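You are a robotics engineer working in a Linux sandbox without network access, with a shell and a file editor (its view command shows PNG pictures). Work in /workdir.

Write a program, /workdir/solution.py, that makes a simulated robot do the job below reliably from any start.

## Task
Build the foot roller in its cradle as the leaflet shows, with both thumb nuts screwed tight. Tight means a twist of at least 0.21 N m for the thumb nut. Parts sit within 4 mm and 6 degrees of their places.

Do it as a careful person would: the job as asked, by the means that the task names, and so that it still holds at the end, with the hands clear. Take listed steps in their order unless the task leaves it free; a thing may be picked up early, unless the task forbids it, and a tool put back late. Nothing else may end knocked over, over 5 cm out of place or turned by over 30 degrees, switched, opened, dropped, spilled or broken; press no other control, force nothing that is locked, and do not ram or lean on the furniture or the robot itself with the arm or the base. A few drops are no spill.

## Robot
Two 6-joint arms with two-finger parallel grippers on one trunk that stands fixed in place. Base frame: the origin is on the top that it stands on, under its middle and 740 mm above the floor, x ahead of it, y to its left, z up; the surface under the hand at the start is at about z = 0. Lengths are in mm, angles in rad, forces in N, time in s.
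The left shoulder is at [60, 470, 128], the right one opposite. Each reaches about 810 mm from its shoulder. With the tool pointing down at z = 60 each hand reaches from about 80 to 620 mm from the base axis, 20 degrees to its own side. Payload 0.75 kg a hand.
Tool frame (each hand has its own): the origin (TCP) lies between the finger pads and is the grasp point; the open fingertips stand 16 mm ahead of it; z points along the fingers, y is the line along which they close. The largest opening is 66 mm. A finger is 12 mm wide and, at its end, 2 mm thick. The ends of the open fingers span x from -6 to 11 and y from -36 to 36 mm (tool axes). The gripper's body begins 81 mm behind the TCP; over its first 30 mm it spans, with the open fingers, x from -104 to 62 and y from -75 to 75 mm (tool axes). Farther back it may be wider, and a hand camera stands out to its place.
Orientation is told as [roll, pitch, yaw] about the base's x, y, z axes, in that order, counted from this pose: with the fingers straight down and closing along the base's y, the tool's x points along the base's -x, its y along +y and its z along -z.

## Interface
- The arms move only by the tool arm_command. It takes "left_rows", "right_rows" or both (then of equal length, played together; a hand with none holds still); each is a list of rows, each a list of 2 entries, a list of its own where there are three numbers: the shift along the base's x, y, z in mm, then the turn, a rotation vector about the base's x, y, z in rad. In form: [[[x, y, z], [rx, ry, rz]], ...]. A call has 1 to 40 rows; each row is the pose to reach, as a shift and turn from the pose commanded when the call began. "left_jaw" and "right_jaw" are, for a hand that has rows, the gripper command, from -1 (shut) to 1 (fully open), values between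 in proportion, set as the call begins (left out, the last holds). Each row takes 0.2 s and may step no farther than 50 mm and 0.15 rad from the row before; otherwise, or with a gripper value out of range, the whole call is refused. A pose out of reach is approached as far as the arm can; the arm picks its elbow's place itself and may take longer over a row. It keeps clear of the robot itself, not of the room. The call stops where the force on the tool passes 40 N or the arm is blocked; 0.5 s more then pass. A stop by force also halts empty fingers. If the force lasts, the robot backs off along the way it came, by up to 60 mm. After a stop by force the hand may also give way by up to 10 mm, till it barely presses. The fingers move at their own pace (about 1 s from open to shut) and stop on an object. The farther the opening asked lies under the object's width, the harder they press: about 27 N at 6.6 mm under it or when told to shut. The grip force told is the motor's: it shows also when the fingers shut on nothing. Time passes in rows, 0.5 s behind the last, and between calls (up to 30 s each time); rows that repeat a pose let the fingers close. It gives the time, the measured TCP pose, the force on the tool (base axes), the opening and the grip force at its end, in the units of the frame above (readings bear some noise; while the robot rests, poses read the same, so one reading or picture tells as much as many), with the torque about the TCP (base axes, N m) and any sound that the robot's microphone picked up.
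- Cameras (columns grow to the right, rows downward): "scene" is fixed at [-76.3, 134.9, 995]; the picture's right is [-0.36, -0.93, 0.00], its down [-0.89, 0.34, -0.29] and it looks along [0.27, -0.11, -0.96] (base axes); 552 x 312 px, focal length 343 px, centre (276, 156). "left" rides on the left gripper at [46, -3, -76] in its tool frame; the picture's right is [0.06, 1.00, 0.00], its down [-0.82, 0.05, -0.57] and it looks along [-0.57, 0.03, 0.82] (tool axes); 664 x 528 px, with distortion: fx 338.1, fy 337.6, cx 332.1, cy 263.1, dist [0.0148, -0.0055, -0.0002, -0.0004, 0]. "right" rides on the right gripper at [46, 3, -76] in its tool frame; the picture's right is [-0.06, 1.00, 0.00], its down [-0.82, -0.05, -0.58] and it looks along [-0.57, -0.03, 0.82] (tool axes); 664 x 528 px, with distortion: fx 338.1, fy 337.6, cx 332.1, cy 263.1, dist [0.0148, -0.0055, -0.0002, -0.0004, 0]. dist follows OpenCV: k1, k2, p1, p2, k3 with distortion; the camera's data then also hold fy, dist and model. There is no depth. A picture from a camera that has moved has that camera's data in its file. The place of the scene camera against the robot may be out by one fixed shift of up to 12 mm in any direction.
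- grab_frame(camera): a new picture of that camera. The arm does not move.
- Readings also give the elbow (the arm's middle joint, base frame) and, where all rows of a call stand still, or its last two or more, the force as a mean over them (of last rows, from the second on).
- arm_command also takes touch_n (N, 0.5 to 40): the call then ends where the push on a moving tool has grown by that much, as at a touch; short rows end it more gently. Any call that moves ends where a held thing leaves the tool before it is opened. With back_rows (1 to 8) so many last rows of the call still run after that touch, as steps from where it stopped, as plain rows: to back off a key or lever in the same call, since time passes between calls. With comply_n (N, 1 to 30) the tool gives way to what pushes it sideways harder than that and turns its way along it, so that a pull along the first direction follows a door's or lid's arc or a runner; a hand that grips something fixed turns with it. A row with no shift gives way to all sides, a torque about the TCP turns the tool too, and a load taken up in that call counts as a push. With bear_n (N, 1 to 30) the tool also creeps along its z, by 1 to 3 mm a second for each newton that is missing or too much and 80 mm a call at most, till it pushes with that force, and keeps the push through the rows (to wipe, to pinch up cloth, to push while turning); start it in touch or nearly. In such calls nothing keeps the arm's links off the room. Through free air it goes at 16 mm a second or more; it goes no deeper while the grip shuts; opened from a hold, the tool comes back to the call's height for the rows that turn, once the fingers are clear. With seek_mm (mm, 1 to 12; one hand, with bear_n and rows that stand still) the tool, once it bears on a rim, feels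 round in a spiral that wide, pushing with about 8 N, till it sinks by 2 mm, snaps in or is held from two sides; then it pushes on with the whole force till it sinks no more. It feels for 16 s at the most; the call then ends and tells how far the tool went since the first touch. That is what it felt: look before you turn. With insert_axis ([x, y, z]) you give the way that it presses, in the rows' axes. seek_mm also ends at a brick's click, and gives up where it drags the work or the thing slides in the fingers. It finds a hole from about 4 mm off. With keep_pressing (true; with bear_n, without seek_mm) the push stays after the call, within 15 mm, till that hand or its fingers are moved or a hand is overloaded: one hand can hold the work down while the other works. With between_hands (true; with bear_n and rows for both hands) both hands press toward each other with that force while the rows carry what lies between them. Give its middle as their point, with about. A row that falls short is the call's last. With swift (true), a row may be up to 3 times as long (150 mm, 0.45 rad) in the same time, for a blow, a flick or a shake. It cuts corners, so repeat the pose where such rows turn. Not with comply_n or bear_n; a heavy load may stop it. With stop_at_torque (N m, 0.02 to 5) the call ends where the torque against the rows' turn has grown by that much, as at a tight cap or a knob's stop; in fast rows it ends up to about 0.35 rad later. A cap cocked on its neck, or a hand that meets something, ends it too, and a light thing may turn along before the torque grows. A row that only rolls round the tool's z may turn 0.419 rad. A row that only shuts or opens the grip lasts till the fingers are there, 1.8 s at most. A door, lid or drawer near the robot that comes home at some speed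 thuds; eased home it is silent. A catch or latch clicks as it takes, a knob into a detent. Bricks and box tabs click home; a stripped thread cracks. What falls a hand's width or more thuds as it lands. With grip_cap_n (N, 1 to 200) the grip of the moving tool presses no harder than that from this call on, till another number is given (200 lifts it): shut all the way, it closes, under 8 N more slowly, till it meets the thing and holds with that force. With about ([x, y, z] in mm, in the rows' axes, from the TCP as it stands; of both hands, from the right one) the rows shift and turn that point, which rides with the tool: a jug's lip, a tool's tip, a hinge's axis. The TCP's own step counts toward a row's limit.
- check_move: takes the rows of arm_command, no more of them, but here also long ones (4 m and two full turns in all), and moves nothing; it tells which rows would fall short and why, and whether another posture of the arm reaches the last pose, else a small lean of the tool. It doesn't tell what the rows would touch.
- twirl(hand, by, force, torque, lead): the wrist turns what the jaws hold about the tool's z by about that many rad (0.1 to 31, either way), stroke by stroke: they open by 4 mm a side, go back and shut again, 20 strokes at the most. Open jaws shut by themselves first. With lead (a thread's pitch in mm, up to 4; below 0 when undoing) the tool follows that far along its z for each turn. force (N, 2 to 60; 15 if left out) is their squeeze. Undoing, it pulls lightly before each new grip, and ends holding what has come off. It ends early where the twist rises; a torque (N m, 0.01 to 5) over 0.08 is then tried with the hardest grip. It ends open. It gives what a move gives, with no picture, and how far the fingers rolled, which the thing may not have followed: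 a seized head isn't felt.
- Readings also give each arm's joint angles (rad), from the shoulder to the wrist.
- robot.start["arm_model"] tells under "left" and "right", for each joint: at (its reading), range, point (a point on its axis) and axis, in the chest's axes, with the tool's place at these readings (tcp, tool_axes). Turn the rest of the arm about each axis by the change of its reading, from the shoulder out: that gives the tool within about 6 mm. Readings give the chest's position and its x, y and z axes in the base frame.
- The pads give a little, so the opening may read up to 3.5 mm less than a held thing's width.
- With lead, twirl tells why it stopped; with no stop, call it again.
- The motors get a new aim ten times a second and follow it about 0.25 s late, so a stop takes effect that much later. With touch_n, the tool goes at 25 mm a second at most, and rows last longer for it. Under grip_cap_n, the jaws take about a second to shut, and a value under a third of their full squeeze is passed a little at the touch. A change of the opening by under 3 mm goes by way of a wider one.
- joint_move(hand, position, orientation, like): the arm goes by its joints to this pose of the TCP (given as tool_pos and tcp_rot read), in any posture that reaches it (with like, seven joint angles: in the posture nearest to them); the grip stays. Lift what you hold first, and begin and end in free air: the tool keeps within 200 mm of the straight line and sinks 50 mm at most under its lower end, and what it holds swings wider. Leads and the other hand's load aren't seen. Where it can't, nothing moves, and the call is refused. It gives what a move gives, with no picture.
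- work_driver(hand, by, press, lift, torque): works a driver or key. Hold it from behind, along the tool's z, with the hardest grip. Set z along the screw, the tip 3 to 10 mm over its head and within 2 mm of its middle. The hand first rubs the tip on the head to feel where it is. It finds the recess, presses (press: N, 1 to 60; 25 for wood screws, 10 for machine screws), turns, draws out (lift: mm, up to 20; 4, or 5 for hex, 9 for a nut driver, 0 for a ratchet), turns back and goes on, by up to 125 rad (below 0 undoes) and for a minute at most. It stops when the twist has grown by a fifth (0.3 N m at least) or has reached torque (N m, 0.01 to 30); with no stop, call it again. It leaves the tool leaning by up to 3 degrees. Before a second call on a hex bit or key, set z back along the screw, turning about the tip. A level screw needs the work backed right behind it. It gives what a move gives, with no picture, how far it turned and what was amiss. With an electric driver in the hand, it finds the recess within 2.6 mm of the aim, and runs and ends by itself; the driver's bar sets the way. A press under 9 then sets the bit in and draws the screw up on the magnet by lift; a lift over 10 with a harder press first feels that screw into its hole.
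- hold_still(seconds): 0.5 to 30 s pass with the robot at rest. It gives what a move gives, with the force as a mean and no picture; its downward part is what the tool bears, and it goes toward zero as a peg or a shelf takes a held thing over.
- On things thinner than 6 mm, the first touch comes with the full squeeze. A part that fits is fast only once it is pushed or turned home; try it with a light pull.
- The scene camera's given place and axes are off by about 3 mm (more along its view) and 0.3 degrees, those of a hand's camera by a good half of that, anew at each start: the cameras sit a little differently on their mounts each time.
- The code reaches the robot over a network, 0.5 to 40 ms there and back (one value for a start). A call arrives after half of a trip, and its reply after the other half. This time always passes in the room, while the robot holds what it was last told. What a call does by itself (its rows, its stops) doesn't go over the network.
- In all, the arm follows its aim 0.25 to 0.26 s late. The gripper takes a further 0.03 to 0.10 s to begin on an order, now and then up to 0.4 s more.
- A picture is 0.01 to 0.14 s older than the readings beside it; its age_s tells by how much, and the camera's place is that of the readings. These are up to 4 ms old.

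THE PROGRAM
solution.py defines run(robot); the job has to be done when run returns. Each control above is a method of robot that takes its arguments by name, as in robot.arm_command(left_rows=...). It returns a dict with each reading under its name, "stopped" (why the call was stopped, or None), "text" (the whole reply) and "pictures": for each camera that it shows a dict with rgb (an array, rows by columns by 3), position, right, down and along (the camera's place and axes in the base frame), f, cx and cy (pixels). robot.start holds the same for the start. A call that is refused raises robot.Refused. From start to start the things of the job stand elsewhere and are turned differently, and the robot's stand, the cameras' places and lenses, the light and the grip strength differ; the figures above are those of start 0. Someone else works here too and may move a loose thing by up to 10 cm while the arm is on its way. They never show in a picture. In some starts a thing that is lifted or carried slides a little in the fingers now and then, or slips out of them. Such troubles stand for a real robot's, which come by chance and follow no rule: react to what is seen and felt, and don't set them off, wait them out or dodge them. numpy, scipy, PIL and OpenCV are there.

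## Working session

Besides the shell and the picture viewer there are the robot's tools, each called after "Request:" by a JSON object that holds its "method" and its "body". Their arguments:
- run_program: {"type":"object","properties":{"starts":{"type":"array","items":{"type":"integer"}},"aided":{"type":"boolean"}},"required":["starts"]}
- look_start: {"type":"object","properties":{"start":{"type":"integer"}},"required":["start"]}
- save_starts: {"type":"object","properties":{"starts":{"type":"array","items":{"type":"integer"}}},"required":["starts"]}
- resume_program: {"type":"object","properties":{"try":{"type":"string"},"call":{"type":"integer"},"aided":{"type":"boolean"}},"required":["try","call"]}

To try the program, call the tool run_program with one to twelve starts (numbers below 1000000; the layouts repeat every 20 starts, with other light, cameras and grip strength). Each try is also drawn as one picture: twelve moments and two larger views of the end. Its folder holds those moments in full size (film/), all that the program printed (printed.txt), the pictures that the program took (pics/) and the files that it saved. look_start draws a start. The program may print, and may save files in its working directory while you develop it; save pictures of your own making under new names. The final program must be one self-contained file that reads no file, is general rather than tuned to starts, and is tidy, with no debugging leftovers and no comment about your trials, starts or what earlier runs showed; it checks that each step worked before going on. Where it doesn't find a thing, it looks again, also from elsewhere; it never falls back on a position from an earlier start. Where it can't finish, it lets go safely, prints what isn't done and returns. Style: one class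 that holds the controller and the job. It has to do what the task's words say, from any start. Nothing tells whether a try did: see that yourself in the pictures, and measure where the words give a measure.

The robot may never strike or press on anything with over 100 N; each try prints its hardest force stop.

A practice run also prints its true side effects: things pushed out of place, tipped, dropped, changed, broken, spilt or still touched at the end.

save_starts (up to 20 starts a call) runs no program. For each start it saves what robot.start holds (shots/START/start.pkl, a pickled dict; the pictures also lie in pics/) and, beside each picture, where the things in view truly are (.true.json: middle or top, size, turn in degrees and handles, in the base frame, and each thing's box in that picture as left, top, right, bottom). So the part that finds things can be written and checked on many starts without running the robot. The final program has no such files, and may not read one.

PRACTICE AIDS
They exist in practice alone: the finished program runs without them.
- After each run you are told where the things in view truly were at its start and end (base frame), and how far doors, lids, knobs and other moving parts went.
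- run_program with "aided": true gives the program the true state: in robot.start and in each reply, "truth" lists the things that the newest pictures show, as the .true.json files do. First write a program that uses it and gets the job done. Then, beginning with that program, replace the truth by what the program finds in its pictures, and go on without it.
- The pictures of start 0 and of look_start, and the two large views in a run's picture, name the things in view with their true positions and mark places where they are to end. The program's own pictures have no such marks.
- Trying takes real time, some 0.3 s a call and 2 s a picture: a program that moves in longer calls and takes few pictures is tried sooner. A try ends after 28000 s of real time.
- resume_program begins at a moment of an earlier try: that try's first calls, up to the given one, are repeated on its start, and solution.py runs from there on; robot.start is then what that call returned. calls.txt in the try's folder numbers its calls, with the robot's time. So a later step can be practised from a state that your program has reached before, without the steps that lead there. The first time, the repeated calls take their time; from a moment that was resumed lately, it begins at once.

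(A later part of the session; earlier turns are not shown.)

```bash
cd /workdir/dev && cat src/b_vision.py
```

```text
# ---- Feeling for a hole

def next_try(misses, catch):
    """Where to aim, from where the hole was seen, after landing beside it at these places."""
    span = np.arange(-6, 6.01, 0.25)
    x, y = np.meshgrid(span, span)
    chance = (1 + x * x + y * y) ** -2.5
    for miss in misses:
        chance *= 1 - 0.85 * np.exp(-(np.hypot(x - miss[0], y - miss[1]) / catch) ** 4)
    chance = cv2.GaussianBlur(chance, (0, 0), 2.5)
    at = np.unravel_index(chance.argmax(), chance.shape)
    return np.array([x[at], y[at], 0])


# ---- Pictures

def project(view, camera, points):
    local = (np.asarray(points, float) - camera[:3, 3]) @ camera[:3, :3]
    depth = np.maximum(local[..., 2], 1.0)
    x, y = local[..., 0] / depth, local[..., 1] / depth
    k1, k2, p1, p2, k3 = view.dist
    r2 = np.minimum(x * x + y * y, 2.0)
    gain = 1 + r2 * (k1 + r2 * (k2 + r2 * k3))
    bent = np.stack([x * gain + 2 * p1 * x * y + p2 * (r2 + 2 * x * x),
                     y * gain + 2 * p2 * x * y + p1 * (r2 + 2 * y * y)], -1)
    return np.clip(bent * view.focal + view.centre, -30000, 30000)


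def sample(image, pixels):
    """The image at sub-pixel places of any array shape; zero outside it."""
    flat = np.asarray(pixels, np.float32).reshape(-1, 2)
    grid = np.vstack([flat, np.zeros((256 - len(flat) % 256, 2), np.float32)]).reshape(-1, 256, 2)
    values = cv2.remap(image, grid, None, cv2.INTER_LINEAR).reshape((-1,) + image.shape[2:])
    return values[:len(flat)].reshape(np.shape(pixels)[:-1] + image.shape[2:])


def blank(mask, view, camera, points, margin=0):
    """Clears the picture of the points' convex hull from a mask."""
    depth = (points - camera[:3, 3]) @ camera[:3, 2] - 8
    front, back = depth > 0, depth <= 0
    if not front.any():
        return
    share = depth[front, None] / (depth[front, None] - depth[back])
    cuts = points[front, None] + share[..., None] * (points[back] - points[front, None])
    points = np.concatenate([points[front], cuts.reshape(-1, 3)])
    hull = cv2.convexHull(project(view, camera, points).round().astype(np.int32))
    cv2.fillConvexPoly(mask, hull, 0)
    if margin:
        cv2.polylines(mask, [hull], True, 0, 2 * margin)


def finger_hulls(opening):
    """Convex pieces of both fingers, in the tool frame."""
    blade = ([(x, y, 15.5) for x in (-3, 7.5) for y in (0, 2)]
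             + [(x, y, -30) for x in (-16.5, 21.5) for y in (1.5, 17)]
             + [(x, y, -50) for x in (-23, 28) for y in (2, 20)])
    root = [(x, y, z) for x, z in ((-23, -50), (28, -50), (31, -58), (28, -66), (-23, -66))
            for y in (2, 21)]
    return [(np.array(piece) + (0, opening / 2, 0)) * (1, side, 1)
            for piece in (blade, root) for side in (1, -1)]


def make_view(picture, tool=None, opening=None):
    """A picture with its camera, the mask of what the fingers leave free, and its colours."""
    rgb = np.asarray(picture["rgb"], np.float32)
    axes = np.array([picture["right"], picture["down"], picture["along"]]).T
    view = SimpleNamespace(
        focal=np.array([picture["f"], picture.get("fy", picture["f"])]),
        centre=np.array([picture["cx"], picture["cy"]]), dist=picture.get("dist", np.zeros(5)),
        camera=pose(picture["position"], Rotation.from_matrix(axes).as_matrix()),
        light=(rgb / 255) ** 2.2, free=np.ones(rgb.shape[:2], np.float32))
    if tool is not None:
        for hull in finger_hulls(opening):
            blank(view.free, view, view.camera, apply(tool, hull), margin=7)
    log = np.log(cv2.GaussianBlur(rgb, (0, 0), 0.8) + 4)
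    colour = np.dstack([log[..., 0] - log[..., 1], log[..., 1] - log[..., 2], log[..., 1]])
    lit = colour[(view.free > 0) & (rgb[..., 1] >= min(40, np.median(rgb[..., 1])))][::7]
    warmth = lit[:, 0] - 0.35 * lit[:, 1]
    view.colour = colour - np.median(lit[warmth <= np.percentile(warmth, 15)], 0)
    return view


def unlikeness(colours, colour):
    return norm((colours - np.asarray(colour, np.float32)) * COLOUR_WEIGHT, axis=-1)


def likeness(view, name, width=0.17):
    """From 1 where the picture has that colour to -1 where it has not."""
    return np.clip(3 * (1 - unlikeness(view.colour, COLOUR[name]) / width), -1, 1)


# ---- Finding things in top-down maps

MAP_STEP = 3.0
MAP_X, MAP_Y = np.meshgrid(np.arange(-200, 800, MAP_STEP), np.arange(-680, 680, MAP_STEP))


def top_down(view, image, height):
    points = np.dstack([MAP_X, MAP_Y, np.full(MAP_X.shape, height)])
    return sample(image, project(view, view.camera, points))


def best_matches(maps, pattern, size, yaws=(0.0,), count=1):
    """The flat poses at which pattern(x, y), one layer a map, fits best, as (score, pose)."""
    span = np.arange(-round(size / MAP_STEP), round(size / MAP_STEP) + 1) * MAP_STEP
    x, y = np.meshgrid(span, span)
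    best, best_yaw = np.full(MAP_X.shape, -9, np.float32), np.zeros(MAP_X.shape)
    for yaw in yaws:
        layers = np.float32(pattern(x * np.cos(yaw) + y * np.sin(yaw),
                                    y * np.cos(yaw) - x * np.sin(yaw)))
        score = sum(cv2.filter2D(m, -1, layer, borderType=cv2.BORDER_CONSTANT)
                    for m, layer in zip(maps, layers)) / abs(layers).sum()
        best_yaw[score > best] = yaw
        best = np.maximum(best, score)
    found = []
    for _ in range(count):
        at = np.unravel_index(best.argmax(), best.shape)
        found.append((float(best[at]), flat_pose(MAP_X[at], MAP_Y[at], best_yaw[at])))
        best[np.hypot(MAP_X - MAP_X[at], MAP_Y - MAP_Y[at]) < 25] = -9
    return found


def in_box(x, y, half, grow=0.0):
    return 1.0 * ((abs(x) < half[0] + grow) & (abs(y) < half[1] + grow))


def slab_pattern(half):
    return lambda x, y: [2 * in_box(x, y, half) - in_box(x, y, half, 16)]


def frame_pattern(x, y):
    cheek, cradle = in_box(x, y, CHEEK_HALF), in_box(x, y, CRADLE_HALF)
    return [2 * cheek - cradle, 1.5 * cradle - 1.5 * cheek - 0.5 * in_box(x, y, CRADLE_HALF, 16)]


def disc_pattern(kind):
    def pattern(x, y):
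        r = np.hypot(x, y)
        middle = 1.0 if kind == "nut" else -2.0
        return [np.select([r < 5.5, r < 8, r < RADIUS[kind] - 2, r < RADIUS[kind] + 2, r < 27],
                          [middle, max(middle, 0), 1, 0, -0.5])]
    return pattern


def leaflet_pattern(x, y):
    """The sheet's foot: paper behind the line x = 0, none in front of it or beside it."""
    return [2 * in_box(x - 20, y, (20, LEAFLET_WIDTH / 2))
            - in_box(x, y, (40, LEAFLET_WIDTH / 2 + 30))]


# ---- Outlines: arrays of edge points, each (place, tangent, outward direction, colour inside)

def edge_points(places, tangents, outward, name):
    return np.stack(np.broadcast_arrays(places, tangents, outward, COLOUR[name]), 1).astype(float)


def line_edge(a, b, outward, name, step=5.0):
    a, b = np.asarray(a, float), np.asarray(b, float)
    count = max(1, int(norm(b - a) / step))
    share = (np.arange(count)[:, None] + 0.5) / count
    return edge_points(a + share * (b - a), unit(b - a), outward, name)


def spokes(count):
    angles = np.arange(count) * 2 * np.pi / count
    return np.c_[np.cos(angles), np.sin(angles), 0 * angles]


def hole_edge(centre, radius, name, count=14):
    out = spokes(count)
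    return edge_points(centre + radius * out, np.cross(UP, out), -out, name)


def behind(eye, places, rod):
    """Which places a rod (end, end, radius) hides from the eye."""
    a, b, radius = rod
    axis, start, ray = unit(b - a), eye - a, places - eye
    rise = ray @ axis + 1e-9
    ends = np.sort([-(start @ axis) / rise, (norm(b - a) - start @ axis) / rise], 0)
    first, last = np.maximum(ends[0], 0), np.minimum(ends[1], 1)
    start, ray = start - (start @ axis) * axis, ray - rise[:, None] * axis
    nearest = np.clip(-(ray @ start) / ((ray * ray).sum(1) + 1e-9), first, last)
    return (last > first) & (norm(start + nearest[:, None] * ray, axis=1) < radius)


def unhidden(eye, edges, rods):
    for rod in rods:
        edges = edges[~behind(eye, edges[:, 0], rod)]
    return edges


def turned_outline(eye, kind):
    """The silhouette of a turned part that stands on the origin."""
    pieces, edges = PROFILE[kind], []
    rods = [(UP * (p[0][1] + 0.3), UP * (p[-1][1] - 0.3), max(p)[0] + 0.3) for p in pieces]
    for index, piece in enumerate(pieces):
        corners = np.array([(0, piece[0][1])] + piece + [(0, piece[-1][1])])
        normals = unit(np.diff(corners, axis=0))[:, ::-1] * (1, -1)
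        out, own = spokes(int(12 + 2 * max(piece)[0])), []
        for (r, z), below, above in zip(piece, normals, normals[1:]):
            sight = np.c_[out @ eye - r, np.full(len(out), eye[2] - z)]
            rim = out[(sight @ below) * (sight @ above) < 0]
            between = below + above
            own.append(edge_points(r * rim + z * UP, np.cross(UP, rim),
                                   between[0] * rim + between[1] * UP, kind))
        for (r, low), (r_above, high) in zip(piece, piece[1:]):
            if r == r_above and norm(eye[:2]) > r + 8:
                for side in (1, -1):
                    angle = heading(eye) + side * np.arccos(r / norm(eye[:2]))
                    flank = np.array([np.cos(angle), np.sin(angle), 0])
                    own.append(line_edge(r * flank + low * UP, r * flank + high * UP, flank, kind,
                                         step=1.5 + (high - low) / 35))
        edges.append(unhidden(eye, np.concatenate(own), rods[:index] + rods[index + 1:]))
    if kind in ("roller", "bead"):
        edges += [hole_edge(z * UP, BORE_RADIUS, kind, 32)
                  for z, facing in ((HEIGHT[kind], 1), (0, -1))
                  if facing * (eye[2] - z) > 0.25 * norm(eye[:2])]
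    return np.concatenate(edges)


def slab_outline(eye, half, top, name, foot=0.0, step=6.0):
    """The silhouette of a box on the origin: its far top edges and its near foot edges."""
    edges = []
    for across in (0, 1):
        out, along = np.eye(3)[across], np.eye(3)[1 - across] * (half[1 - across] - 4)
        for side in (1, -1):
            height = foot if side * eye[across] > half[across] else top
            if height is not None:
                middle = side * half[across] * out + height * UP
                edges.append(line_edge(middle - along, middle + along, side * out, name, step))
    return np.concatenate(edges)


def moved_outline(outline, eye, shift):
    edges = outline(eye - shift)
    edges[:, 0] += shift
    return edges


def cheek_outline(eye):
    holes = [hole_edge((k * PITCH, 0, CHEEK_THICK), HOLE_RADIUS, "cheek", 20) for k in (-1, 0, 1)]
    holes += [hole_edge((k * POST_AT, 0, CHEEK_THICK), STUD_HOLE_RADIUS, "cheek") for k in (-1, 1)]
    half = np.array(CHEEK_HALF) - 0.3
    return np.concatenate(holes + [slab_outline(eye, half, CHEEK_THICK - 0.6, "cheek", 0.6, 4.0)])


def part_outline(kind):
    return cheek_outline if kind == "cheek" else lambda eye: turned_outline(eye, kind)


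def stocked_axle_outline(eye):
    edges = turned_outline(eye, "axle")
    return edges[edges[:, 0, 2] > HOLDER_TOP - HOLDER_FLOOR]


def holder_outline(eye):
    return slab_outline(eye, HOLDER_HALF, HOLDER_TOP, "holder", HOLDER_TOP)


def part_rods(kind, T, margin=1.0):
    """Rods that stand for a part as something that hides others."""
    if kind == "cheek":
        x, z = CHEEK_HALF[0] + margin, CHEEK_THICK / 2
        return [(apply(T, (-x, y, z)), apply(T, (x, y, z)), z + 1 + margin)
                for y in (-18, -9, 0, 9, 18)]
    return [(apply(T, piece[0][1] * UP), apply(T, piece[-1][1] * UP), max(piece)[0] + margin)
            for piece in PROFILE[kind]]


def frame_outline(eye, built=()):
    """The frame in its cradle, with the parts (kind, place) that are built onto it."""
    edges = [slab_outline(eye, CRADLE_HALF, CRADLE_TOP, "cradle", None),
             slab_outline(eye, np.array(CHEEK_HALF) - 0.1, DECK - 0.7, "cheek", None)]
    edges += [hole_edge((k * PITCH, 0, DECK), HOLE_RADIUS, "cheek") for k in (-1, 0, 1)]
    parts = [(kind, np.array([k * POST_AT, 0, 0])) for kind in ("post", "stud") for k in (-1, 1)]
    parts += built
    rods = [part_rods(kind, pose(place)) for kind, place in parts]
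    edges = [unhidden(eye, np.concatenate(edges), sum(rods, []))]
    for index, (kind, place) in enumerate(parts):
        own = moved_outline(part_outline(kind), eye, place)
        own = own[own[:, 0, 2] > max(DECK, place[2] + FOOT.get(kind, 0)) + 1]
        edges.append(unhidden(eye, own, sum(rods[:index] + rods[index + 1:], [])))
    return np.concatenate(edges)


# ---- Fitting outlines to pictures

def find_edges(view, pixels, normals, colours, reach):
    """How far along each normal its colour ends, to a fraction of a pixel, and whether it does."""
    steps = np.arange(-reach - 3, reach + 3.01, 0.5)
    sideways = np.array([-1.0, 0, 1])[:, None] * (normals[:, ::-1] * (1, -1))[:, None, None]
    strip = pixels[:, None, None] + steps[:, None, None] * normals[:, None, None] + sideways
    seen = sample(view.colour, strip).mean(2)
    off = np.minimum(unlikeness(seen, colours[:, None]), 0.5)
    change = np.minimum(unlikeness(seen[:, 10:-2], seen[:, 2:-10]), 0.6)
    free = sample(view.free, strip[:, :, 1]) > 0.99
    score = (0.6 * (off[:, 10:-2] - off[:, 2:-10]) + 0.4 * change) * free[:, 12:] * free[:, :-12]
    steps = steps[6:-6]
    each, best = np.arange(len(pixels)), np.argmax(score * (1 - 0.3 * (steps / reach) ** 2), 1)
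    light = sample(view.light, strip[each[:, None], best[:, None] + np.arange(13)]).mean(2)
    across = unit(light[:, 10:].mean(1) - light[:, :3].mean(1))
    place = (np.arange(12) - 5.5) / 2
    slope = np.diff(np.einsum("ntc,nc->nt", light, across), axis=1) * np.exp(-place ** 2 / 18)
    slope = np.maximum(slope - 0.4 * slope.max(1, keepdims=True), 0) + 1e-12
    found = (score[each, best] > 0.035) & (abs(steps[best]) < reach)
    return steps[best] + slope @ place / slope.sum(1), found


def match_edges(view, outline, body, reach, rods):
    """The body's edge points that should show, with their normals and the edges found for them."""
    eye = view.camera[:3, 3]
    edges = outline(apply(inv(body), eye))
    edges[:, :3] = edges[:, :3] @ body[:3, :3].T
    edges[:, 0] += body[:3, 3]
    edges = unhidden(eye, edges, rods)
    edges = edges[sample(view.free, project(view, view.camera, edges[:, 0])) > 0.99]
    places = edges[:, 0]
    pixels, ahead, outside = (project(view, view.camera, places + 0.1 * way)
                              for way in (0, edges[:, 1], edges[:, 2]))
    normals = unit(ahead - pixels)[:, ::-1] * (1, -1)
    normals *= np.sign(((outside - pixels) * normals).sum(1))[:, None]
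    offsets, found = find_edges(view, pixels, normals, edges[:, 3], reach)
    return places, normals, pixels + offsets[:, None] * normals, found


def fit_outline(views, outline, guess, spread, reaches, rods=(), pivot=None, axes=np.eye(3),
                slack=1.2):
    """Fits a body's pose, guessed within the spread (along the axes, and about them at the pivot).

    Gives the pose, how many edge points lie within slack pixels of an edge, their share of those
    that should show, and the information matrix that the pictures gave.
    """
    pivot = guess[:3, 3] if pivot is None else pivot
    basis = np.kron(np.eye(2), axes)
    prior = basis @ np.diag(1 / np.square(spread, dtype=float)) @ basis.T
    step = np.zeros(6)
    for reach in reaches:
        body = nudged(guess, step, pivot)
        matches = [match_edges(view, outline, body, reach, rods) for view in views]
        found = np.concatenate([match[3] for match in matches])
        for scale in np.maximum(reach * np.array([0.5, 0.3, 0.2, 0.15]), 0.4 * slack):
            change, errors, rows = nudged(guess, step, pivot) @ inv(body), [], []
            for view, (places, normals, targets, _) in zip(views, matches):
                places = apply(change, places)
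                probes = places[:, None] + 0.05 * np.vstack([np.zeros(3), np.eye(3)])
                along = np.einsum("nkc,nc->nk", project(view, view.camera, probes), normals)
                slope = (along[:, 1:] - along[:, :1]) / 0.05
                errors.append(along[:, 0] - (targets * normals).sum(1))
                rows.append(np.c_[slope, np.cross(places - pivot - step[:3], slope)])
            errors, rows = np.concatenate(errors), np.concatenate(rows)
            weighted = rows.T * found / (1 + (errors / scale) ** 2) ** 1.5
            information = weighted @ rows
            step -= np.linalg.solve(information + prior, weighted @ errors + prior @ step)
    count = int((found & (abs(errors) < slack)).sum())
    return SimpleNamespace(pose=nudged(guess, step, pivot), count=count,
                           share=count / max(len(errors), 1), information=information)
```

```bash
cd /workdir/dev && cat src/c_room.py src/d_ctrl.py
```

```text
# ---- Keeping clear: obstacles are balls (x, y, z, radius), the hand is a set of boxes

HAND_BALLS = np.array([(0, 0, -20, 50), (0, 40, -95, 50), (0, -40, -95, 50), (-75, 0, -118, 50),
                       (0, 0, -190, 55)], float)


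def balls_along(a, b, radius):
    a, b = np.asarray(a, float), np.asarray(b, float)
    places = np.linspace(a, b, int(norm(b - a) / max(radius, 6)) + 2)
    return np.c_[places, np.full(len(places), radius)]


def balls_over(corner, side_a, side_b, step):
    rows = np.linspace(corner, np.add(corner, side_b), int(norm(side_b) / step) + 2)
    places = np.concatenate([np.linspace(row, row + side_a, int(norm(side_a) / step) + 2)
                             for row in rows])
    return np.c_[places, np.full(len(places), 1.0)]


def slab_balls(half, top):
    return balls_over((-half[0], -half[1], top), (2 * half[0], 0, 0), (0, 2 * half[1], 0), 13)


def placed_balls(T, balls):
    return np.c_[apply(T, balls[:, :3]), balls[:, 3]]


def part_balls(kind):
    if kind == "cheek":
        return slab_balls(CHEEK_HALF, CHEEK_THICK)
    if kind == "axle":
        return balls_along(6 * UP, (AXLE_LENGTH - 5) * UP, 6)
    ring = np.c_[(RADIUS[kind] - 6) * spokes(9), np.full(9, 6)]
    return np.concatenate([ring + (0, 0, z, 0) for z in np.arange(HEIGHT[kind] - 5, 0, -13)])


def frame_balls():
    balls = [slab_balls(CRADLE_HALF, CRADLE_TOP), slab_balls(np.add(CHEEK_HALF, 8), DECK - 3)]
    for x in (-POST_AT, POST_AT):
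        balls += [balls_along((x, 0, DECK), (x, 0, POST_TOP - 5), 8.5),
                  balls_along((x, 0, POST_TOP), (x, 0, STUD_TOP - 2), 3.5)]
    return np.concatenate(balls)


def leaflet_balls():
    half, top = LEAFLET_WIDTH / 2, np.array([LEAFLET_LEAN, 0, LEAFLET_HEIGHT])
    props = [balls_along(share * top + (0, y, 0), (195, y, 0), 8)
             for y in (-half, half) for share in (0, 0.25, 0.5, 0.75)]
    return np.concatenate([balls_over((0, -half, 0), (0, LEAFLET_WIDTH, 0), top, 18)] + props)


def mast_balls():
    return np.concatenate([balls_along((0, 0, 10), (0, 0, 55), 50),
                           balls_along((0, 0, 70), (-130, -20, 600), 26)])


def hand_boxes(opening):
    """Boxes (low corner, high corner) round the fingers, camera, gripper and wrist."""
    boxes = [((33, -14, -92), (60, 14, -66)), ((-36, -76, -118), (36, 76, -81)),
             ((-116, -34, -146), (-36, 34, -92)), ((-38, -36, -235), (38, 36, -118))]
    for z, z_end, wide, thick in ((4, 16, 8, 6), (-10, 4, 12, 11), (-28, -10, 18, 16),
                                  (-45, -28, 24, 20), (-81, -45, 29, 22)):
        for side in (1, -1):
            low, high = sorted((side * opening / 2, side * (opening / 2 + thick)))
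            boxes.append(((2.3 - wide, low, z), (2.3 + wide, high, z_end)))
    return np.array(boxes, float)


def part_boxes(kind):
    x, y = CHEEK_HALF if kind == "cheek" else (RADIUS[kind],) * 2
    return np.array([((-x, -y, 0), (x, y, HEIGHT[kind]))])


def clearance(boxes, T, balls):
    """The least distance, up to 40 mm, between boxes in the frame T and the balls."""
    local = (balls[:, :3] - T[:3, 3]) @ T[:3, :3]
    margin = 40 + balls[:, 3:]
    near = ((local > boxes[:, 0].min(0) - margin) & (local < boxes[:, 1].max(0) + margin)).all(1)
    beyond = np.maximum(boxes[:, 0] - local[near, None], local[near, None] - boxes[:, 1])
    distance = norm(np.maximum(beyond, 0), axis=2) + np.minimum(beyond.max(2), 0)
    return (distance - balls[near, 3:]).min(initial=40.0)


def slab_corners(T, half, top):
    return apply(T, [(x * half[0], y * half[1], z) for x in (-1, 1) for y in (-1, 1)
                     for z in (0, top)])


def grip_on(kind, yaw, lean):
    """The tool's pose in the frame of the upright part that it grips."""
    pads, height = GRIP[kind]
    axes = tool_axes(yaw, lean)
    return pose(height * UP - axes @ pads, axes)


def centred(in_tool, kind):
    """A part's pose in the tool frame after the shut pads have squared it between them."""
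    pads = apply(in_tool, GRIP[kind][1] * UP)
    across = in_tool[:3, 1] * np.sign(in_tool[1, 1])
    if kind != "cheek":
        across = unit(np.eye(3)[1] - in_tool[1, 2] * in_tool[:3, 2])
    return nudged(in_tool, np.r_[0, -pads[1], 0, np.cross(across, (0, 1, 0))], pads)


class FootRollerBuilder:
    """The controller of both arms and the job that they do."""

    def __init__(self, robot):
        self.robot = robot
        self.reading = robot.start
        chest = np.array(robot.start["chest position"])
        self.shoulder = {hand: chest.round() + robot.start["arm_model"][hand]["point"][1]
                         for hand in HANDS}
        self.joint_error = {hand: np.zeros(6) for hand in HANDS}
        self.mount_error = {hand: np.zeros(6) for hand in HANDS}
        self.mounts = {hand: [] for hand in HANDS}      # the camera in the tool frame, as read
        self.aim = {}                                   # the pose last commanded, as reckoned
        for hand in HANDS:
            self.reset_aim(hand)
        self.sightings = []                             # camera poses measured against the frame
        self.frame = self.holder = self.leaflet = None
        self.loose = []                                 # parts seen lying about
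        self.held = dict.fromkeys(HANDS)
        self.built = []                                 # parts that sit in their places

    # ---- Where the hands are

    def read_tool(self, hand):
        turn = Rotation.from_euler("xyz", self.reading[hand + "_tcp_rot"]).as_matrix()
        return pose(self.reading[hand + "_tool_pos"], turn @ FINGERS_DOWN)

    def read_joints(self, hand):
        return inverse(self.shoulder[hand], self.read_tool(hand))

    def tool(self, hand):
        """Where the tool truly is."""
        return forward(self.shoulder[hand], self.read_joints(hand) + self.joint_error[hand])

    def joints_for(self, hand, tool):
        """What the joints read when the tool truly is there."""
        return inverse(self.shoulder[hand], tool) - self.joint_error[hand]

    def opening(self, hand):
        return self.reading[hand + "_opening"]

    def mount(self, hand):
        mean = np.mean(self.mounts[hand], 0)
        return pose(mean[:3, 3], Rotation.from_matrix(mean[:3, :3]).as_matrix())

    def bearing(self, hand, point):
        return heading(np.asarray(point)[:2] - self.shoulder[hand][:2])

    def reaches(self, hand, tool, spare=0.0):
        q = self.joints_for(hand, tool)
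        return (WRIST_SPAN[0] < stretch(self.shoulder[hand], tool) < WRIST_SPAN[1] - spare
                and q[1] < 1.18 and abs(q[3]) < 1.4 and 0.3 < q[4] < 2.14 and abs(q[5]) < 2.9)

    # ---- Moving

    def reset_aim(self, hand):
        q = self.read_joints(hand)
        self.aim[hand] = forward(self.shoulder[hand], q - sag(q))

    def strain(self, hand):
        """How far each joint is from where its aim would put it without friction or load."""
        q = self.read_joints(hand)
        return inverse(self.shoulder[hand], self.aim[hand]) + sag(q) - q

    def command(self, hand, aims, opening=None, touching=False, **options):
        """Plays poses for the motors to aim at, a row each.  Tells whether they all ran."""
        if opening is not None:
            options[hand + "_jaw"] = float(np.clip(2 * opening / FULL_OPENING - 1, -1, 1))
        for first in range(0, len(aims), 40):
            batch = aims[first:first + 40]
            rows = [gap(self.aim[hand], aim).reshape(2, 3).tolist() for aim in batch]
            self.reading = self.robot.arm_command(**{hand + "_rows": rows}, **options)
            self.aim[hand] = batch[-1]
            if self.reading["stopped"]:
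                self.reset_aim(hand)
                return False
        if not touching:
            q = self.read_joints(hand)
            strain = np.clip(self.strain(hand), -1.3 * STICTION, 1.3 * STICTION)
            self.aim[hand] = forward(self.shoulder[hand], q + strain - sag(q))
        return True

    def move(self, hand, *path, step=40.0, **options):
        """Takes the tool along straight lines through true poses, easing in and out."""
        corners, q_last = [self.aim[hand]], self.read_joints(hand)
        for tool in path:
            q = self.joints_for(hand, tool)
            lead = np.clip(q - q_last, -TRAIL, TRAIL)
            corners.append(forward(self.shoulder[hand], q - sag(q) + lead))
            q_last = q
        return self.command(hand, paced(corners, step), **options)

    def shift_joints(self, hand, change, **options):
        """Changes the aims of some joints; friction keeps the others nearly still."""
        q = inverse(self.shoulder[hand], self.aim[hand]) + change
        return self.command(hand, [forward(self.shoulder[hand], q)], **options)

    def levers(self, hand, point):
        return jacobian(self.shoulder[hand], self.read_joints(hand) + self.joint_error[hand], point)

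    def steer(self, hand, in_tool, goal, tolerance):
        """Brings a point of the tool to where sink() would take it to the goal."""
        for attempt in range(12):
            point = apply(self.tool(hand), in_tool)
            levers = self.levers(hand, (point + goal) / 2)
            miss = (goal - point - levers[:, 1] * (goal - point)[2] / levers[2, 1])[:2]
            if norm(miss) < tolerance * max(1, attempt / 6):
                break
            change = np.zeros(6)
            change[3:5] = np.linalg.solve(levers[:2, 3:5], 0.7 * miss + 0.1 * unit(miss))
            self.shift_joints(hand, np.clip(change, -0.02, 0.02))
        LOG('steer',attempt,miss.round(2),'z',(point-goal)[2].round(1))#DEV

    def sink(self, hand, in_tool, height):
        """Takes a point of the tool to a height by the shoulder alone; gives where it gets to."""
        point = apply(self.tool(hand), in_tool)
        turn = (height - point[2]) / self.levers(hand, point)[2, 1]
        turn += np.sign(turn) * TRAIL[1] - self.strain(hand)[1]
        self.shift_joints(hand, np.eye(6)[1] * turn, touching=True)
        return apply(self.tool(hand), in_tool)

    def set_jaws(self, hand, opening):
        self.command(hand, [self.aim[hand]] * 3, opening=opening, touching=True)

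    # ---- Looking

    def look(self, camera):
        """A new picture, with the camera where it truly is."""
        picture = self.robot.grab_frame(camera=camera)["pictures"][camera]
        if camera not in HANDS:
            return make_view(picture)
        tool = self.read_tool(camera)
        view = make_view(picture, tool, self.opening(camera))
        view.hand, view.read = camera, view.camera
        if len(self.mounts[camera]) < 8:
            self.mounts[camera].append(inv(tool) @ view.read)
        self.place_camera(view)
        return view

    def place_camera(self, view):
        hand, mount = view.hand, self.mount(view.hand)
        view.joints = inverse(self.shoulder[hand], view.read @ inv(mount))
        view.tool = forward(self.shoulder[hand], view.joints + self.joint_error[hand])
        view.camera = view.tool @ nudged(mount, self.mount_error[hand])

    # ---- Calibration on the frame

    def spot_frame(self, view):
        """The frame's pose as a picture alone shows it, if it does."""
        maps = [top_down(view, likeness(view, name, width) * view.free, 20)
                for name, width in (("cheek", 0.25), ("cradle", 0.16))]
        yaws = (np.arange(0, np.pi, 0.1) if self.frame is None
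                else heading(self.frame[:, 0]) + np.arange(-0.24, 0.25, 0.04))
        (score, guess), = best_matches(maps, frame_pattern, 165, yaws)
        if score < 0.25:
            return None
        fits = [fit_outline([view], frame_outline, guess @ pose(axes=rot((roll, pitch, 0))),
                            (30, 30, 30, 0.1, 0.1, 0.1), (14, 12, 9, 6, 4, 3))
                for roll, pitch in ((0, 0), (0.09, 0), (-0.09, 0), (0, 0.09), (0, -0.09))]
        fit = max(fits, key=lambda fit: fit.count)
        return fit if fit.count > 70 and fit.share > 0.5 else None

    def note_sighting(self, view, seen_frame, rods=()):
        """Keeps the camera pose that a picture of the frame gives, with its certainty."""
        tcp = view.tool[:3, 3]
        fit = fit_outline([view], frame_outline, seen_frame, (3, 3, 3, 0.02, 0.02, 0.02),
                          (5, 3, 3), rods, pivot=tcp)
        if fit.count < 70 or fit.share < 0.55:
            return False
        covariance = (inv(fit.information + np.diag([0.01] * 3 + [100] * 3))
                      + np.diag([0.25] * 3 + [0.0012] * 3) ** 2)
        self.sightings.append(SimpleNamespace(
            hand=view.hand, joints=view.joints, camera=inv(fit.pose) @ view.camera,
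            weight=inv(np.linalg.cholesky(covariance))))
        return True

    def calibrate(self):
        """Solves for the joints' and mounts' errors and the frame's place from all sightings."""
        spread = np.tile([0.025, 0.015, 0.025, 0.06, 0.04, 0.05] + [1.1] * 3 + [0.003] * 3, 2)
        mounts = {hand: self.mount(hand) for hand in HANDS}

        def residuals(x):
            errors = dict(zip(HANDS, (x[:24] * spread).reshape(2, 2, 6)))
            to_tool = {hand: inv(nudged(mounts[hand], errors[hand][1])) for hand in HANDS}
            frame = flat_pose(x[24], x[25], x[26] / 100)
            misses = np.array([
                s.weight @ gap(forward(self.shoulder[s.hand], s.joints + errors[s.hand][0]),
                               frame @ s.camera @ to_tool[s.hand]) for s in self.sightings])
            return misses

        x = np.r_[np.concatenate([np.r_[self.joint_error[hand], self.mount_error[hand]]
                                  for hand in HANDS]) / spread,
                  self.frame[:2, 3], 100 * heading(self.frame[:, 0])]
        trust = np.ones((len(self.sightings), 1))
        for _ in range(3):
            x = least_squares(lambda x: np.r_[(trust * residuals(x)).ravel(), x[:24]], x,
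                              max_nfev=5, method="trf").x
            trust = 1 / np.hypot(1, norm(residuals(x), axis=1, keepdims=True) / 4)
        for hand, errors in zip(HANDS, (x[:24] * spread).reshape(2, 2, 6)):
            self.joint_error[hand], self.mount_error[hand] = errors
        self.frame = flat_pose(x[24], x[25], x[26] / 100)
        return norm(residuals(x), axis=1)
```

```bash
cd /workdir/dev && cat src/e_find.py
```

```text
    def frame_view_pose(self, hand, turn, height, lean):
        """A pose in reach from which the hand's camera has the frame just before the fingers."""
        middle = self.frame[:3, 3] + 40 * UP
        bearing = self.bearing(hand, middle)
        axes = tool_axes(bearing + SIDE[hand] * turn, lean)
        sight, camera = axes @ unit(np.array([-0.2, 0, 1])), axes @ self.mount(hand)[:3, 3]
        place = middle + sight * (height + camera[2] - middle[2]) / sight[2] - camera
        return self.within_reach(hand, pose(place, axes), 15)

    def calibrate_on_frame(self, views):
        """Finds the frame in the survey's pictures, then measures it closely with each hand."""
        spotted = [(view, fit) for view in views if (fit := self.spot_frame(view))]
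        if not spotted:
            return False
        best = max((fit for _, fit in spotted), key=lambda fit: fit.count)
        self.frame = flat_pose(*best.pose[:2, 3], heading(best.pose[:, 0]) % np.pi)
        for view, fit in spotted:
            self.note_sighting(view, fit.pose)
        self.calibrate()
        self.find_leaflet(views)
        for hand in HANDS:
            for turn, height, lean in ((0.0, 230, 0.0), (1.1, 215, 0.0), (2.0, 200, 0.0),
                                       (0.9, 195, 0.25), (0.2, 195, 0.4), (-0.6, 200, 0.1)):
                tool = self.frame_view_pose(hand, turn, height, lean)
                if self.room_for(hand, tool, FULL_OPENING, self.obstacles(hand)) < 25:
                    continue
                self.travel(hand, tool)
                view = self.look(hand)
                views.append(view)
                fit = self.spot_frame(view)
                if fit and self.note_sighting(view, fit.pose):
                    self.calibrate()
            self.park(hand)
        self.sightings = []
        for view in views:
            self.place_camera(view)
            self.note_sighting(view, self.frame)
        if any(sum(s.hand == hand for s in self.sightings) < 2 for hand in HANDS):
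            return False
        self.calibrate()
        return True

    # ---- Finding the things

    def survey(self, stations):
        """Pictures of the table from stations high above it, by each hand on its side."""
        views = []
        for hand in HANDS:
            for station in stations:
                tool = self.station(hand, station)
                if self.room_for(hand, tool, FULL_OPENING, self.obstacles(hand)) > 25:
                    self.travel(hand, tool)
                    views.append(self.look(hand))
            self.park(hand)
        return views

    def station(self, hand, station):
        x, y, z, yaw, lean = station
        return self.within_reach(hand, pose((x, SIDE[hand] * y, z),
                                            tool_axes(SIDE[hand] * yaw, lean)))

    def park(self, hand):
        tool = self.station(hand, PARKED)
        if norm(gap(self.tool(hand), tool)[:3]) > 30:
            self.travel(hand, tool)

    def merged_map(self, views, name, width, height, masks):
        """The top-down map of a colour, as the mean over the pictures that show each place."""
        maps = sum(top_down(view, np.dstack([likeness(view, name, width) * mask, mask]), height)
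                   for view, mask in zip(views, masks))
        return maps[..., 0] / np.maximum(maps[..., 1], 1)

    def find_leaflet(self, views):
        for view in views:
            self.place_camera(view)
        paper = self.merged_map(views, "paper", 0.13, 0, [view.free for view in views])
        (score, found), = best_matches([paper], leaflet_pattern, 250, np.arange(-0.8, 0.81, 0.04))
        if score > 0.3:
            self.leaflet = found
        return score

    def open_table(self, view, with_holder=True):
        """The mask of a picture's parts that show none of the frame, leaflet and holder."""
        mask = view.free.copy()
        hulls = [slab_corners(self.frame, CRADLE_HALF, 16)]
        hulls += [slab_corners(self.frame @ pose((x, 0, 0)), (8, 8), STUD_TOP)
                  for x in (-POST_AT, POST_AT)]
        hulls += [slab_corners(part.pose, part_boxes(part.kind)[0, 1], HEIGHT[part.kind])
                  for part in self.built]
        if self.leaflet is not None:
            hulls.append(apply(self.leaflet, [(k * LEAFLET_LEAN, y * LEAFLET_WIDTH / 2,
                                               k * LEAFLET_HEIGHT)
                                              for k in (0, 1) for y in (-1, 1)]))
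        if with_holder and self.holder is not None:
            hulls.append(slab_corners(self.holder, HOLDER_HALF, HOLDER_TOP))
            hulls += [slab_corners(part.pose, (6, 6), AXLE_LENGTH)
                      for part in self.loose if part.kind == "axle"]
        for hull in hulls:
            blank(mask, view, view.camera, hull, margin=2)
        return mask

    def find_holder(self, views):
        """Finds the holder and tells which axles stand in it."""
        masks = [self.open_table(view, with_holder=False) for view in views]
        wood = self.merged_map(views, "holder", 0.15, HOLDER_TOP, masks)
        (score, guess), = best_matches([wood], slab_pattern(HOLDER_HALF), 105,
                                       np.arange(0, np.pi, 0.06))
        if score < 0.3:
            return []
        self.holder = fit_outline(views, holder_outline, guess, (5, 5, 0.3, 0.002, 0.002, 0.08),
                                  (8, 5, 3)).pose
        axles = []
        for k in (-1, 0, 1):
            guess = self.holder @ pose((k * HOLDER_PITCH, 0, HOLDER_FLOOR))
            fit = fit_outline(views, stocked_axle_outline, guess, (2, 2, 0.3, 0.01, 0.01, 0.001),
                              (8, 5, 3), slack=2.0)
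            if fit.share > 0.22:
                axles.append(SimpleNamespace(kind="axle", pose=fit.pose, score=fit.share))
        return axles

    def find_parts(self, views, kind):
        """Parts of a kind that stand on the table in these pictures, the surest first."""
        if kind == "axle":
            return self.find_holder(views)
        seen = []
        for view in views:
            like = likeness(view, kind, 0.24) * self.open_table(view)
            maps = [top_down(view, like, HEIGHT[kind])]
            if kind == "cheek":
                guesses = best_matches(maps, slab_pattern(CHEEK_HALF), 125,
                                       np.arange(0, np.pi, 0.08))
            else:
                guesses = best_matches(maps, disc_pattern(kind), 27, count=8)
            for score, guess in guesses:
                if score > 0.25 and (part := self.confirm_part(view, kind, guess)):
                    seen.append(part)
        parts = []
        for part in sorted(seen, key=lambda part: -part.score):
            same = [p for p in parts if norm(gap(p.pose, part.pose)[:2]) < 26]
            if same:
                same[0].score += part.score
            else:
                parts.append(part)
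        return sorted(parts, key=lambda part: -part.score)

    def confirm_part(self, view, kind, guess):
        """The part, if its outline fits the picture near the guess."""
        distance = norm(guess[:3, 3] - view.camera[:3, 3])
        fit = fit_outline([view], part_outline(kind), guess,
                          (6, 6, 1.0, 0.003, 0.003, 0.1 if kind == "cheek" else 0.001),
                          [int(reach * 250 / distance) + 2 for reach in (7, 4, 2, 1)],
                          slack=0.7 + 150 / distance)
        if fit.count < 35 or fit.share < 0.6:
            return None
        return SimpleNamespace(kind=kind, pose=fit.pose, share=fit.share, count=fit.count,
                               score=(fit.share - 0.5) * min(1, fit.count / 60) * 300 / distance)

    # ---- Keeping clear

    def obstacles(self, hand, without=(), other_hand=True):
        """Everything known that this hand must not touch."""
        balls = [mast_balls(), [(*self.shoulder[hand][:2], 20, 85)]]
        if other_hand:
            balls.append(placed_balls(self.tool(OTHER[hand]), HAND_BALLS))
        for T, own in ((self.frame, frame_balls), (self.leaflet, leaflet_balls),
                       (self.holder, lambda: slab_balls(HOLDER_HALF, HOLDER_TOP))):
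            if T is not None:
                balls.append(placed_balls(T, own()))
        balls += [placed_balls(part.pose, part_balls(part.kind)) for part in self.loose + self.built
                  if not any(part is other_part for other_part in without)]
        return np.concatenate(balls)

    def room_for(self, hand, tool, opening, balls):
        """The clearance that the hand, and what it holds, would have at a pose."""
        room, held = clearance(hand_boxes(opening), tool, balls), self.held[hand]
        if held:
            room = min(room, clearance(part_boxes(held.kind), tool @ held.in_tool, balls))
        return room

    def within_reach(self, hand, tool, spare=4.0):
        """The pose, leant outward and drawn in as far as the arm's length demands."""
        outward = unit((tool[:3, 3] - self.shoulder[hand]) * (1, 1, 0))
        for _ in range(40):
            if stretch(self.shoulder[hand], tool) < WRIST_SPAN[1] - spare:
                break
            tool = nudged(tool, np.r_[-1.5 * outward, 0.02 * np.cross(outward, UP)])
        return tool

    def swing(self, hand, start, goal, height, pull):
        """Poses along an arc round the shoulder at a height, drawn in by pull at its middle."""
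        centre = self.shoulder[hand] * (1, 1, 0)
        ends = []
        for tool in (start, goal):
            bearing = self.bearing(hand, tool[:3, 3])
            turn = rot(-bearing * UP) @ tool[:3, :3] @ FINGERS_DOWN
            lean = np.cross(UP, turn[:, 2])
            lean = unit(lean) * tilt(turn)
            spin = heading((rot(-lean) @ turn)[:, 0])
            ends.append(np.r_[bearing, norm((tool[:3, 3] - centre)[:2]), spin, lean])
        change = ends[1] - ends[0]
        count = int(max(norm(gap(start, goal)[:2]) / 24, norm(change[2:]) / 0.115)) + 2
        path = []
        for share in np.linspace(0, 1, count):
            bearing, radius, spin, *lean = ends[0] + share * change
            radius = max(radius - pull * np.sin(np.pi * share) ** 2, min(radius, 170))
            turn = rot(bearing * UP)
            path.append(self.within_reach(hand, pose(
                centre + turn @ (radius, 0, height), turn @ rot(lean) @ tool_axes(spin))))
        return path

    def travel(self, hand, goal, opening=None):
        """Up, over and down to a pose, by the lowest way that is well clear of everything."""
        start, balls = self.tool(hand), self.obstacles(hand)
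        width = max(self.opening(hand), opening or 0)
        lowest = min(start[2, 3], goal[2, 3]) if norm(gap(start, goal)[:2]) < 1 else max(
            start[2, 3], goal[2, 3])
        best = None
        for rise, pull in [(rise, pull) for pull in (0, 70) for rise in range(0, 240, 20)]:
            if rise and lowest + rise > 320:
                continue
            path = self.swing(hand, start, goal, lowest + rise, pull)
            room = min(self.room_for(hand, tool, width, balls) for tool in path)
            if best is None or room > best[0] + 2:
                best = room, path
            if room > min(18, 6 + norm(gap(start, goal)[:3]) / 4):
                break
        return self.move(hand, *best[1], goal, opening=opening)
```

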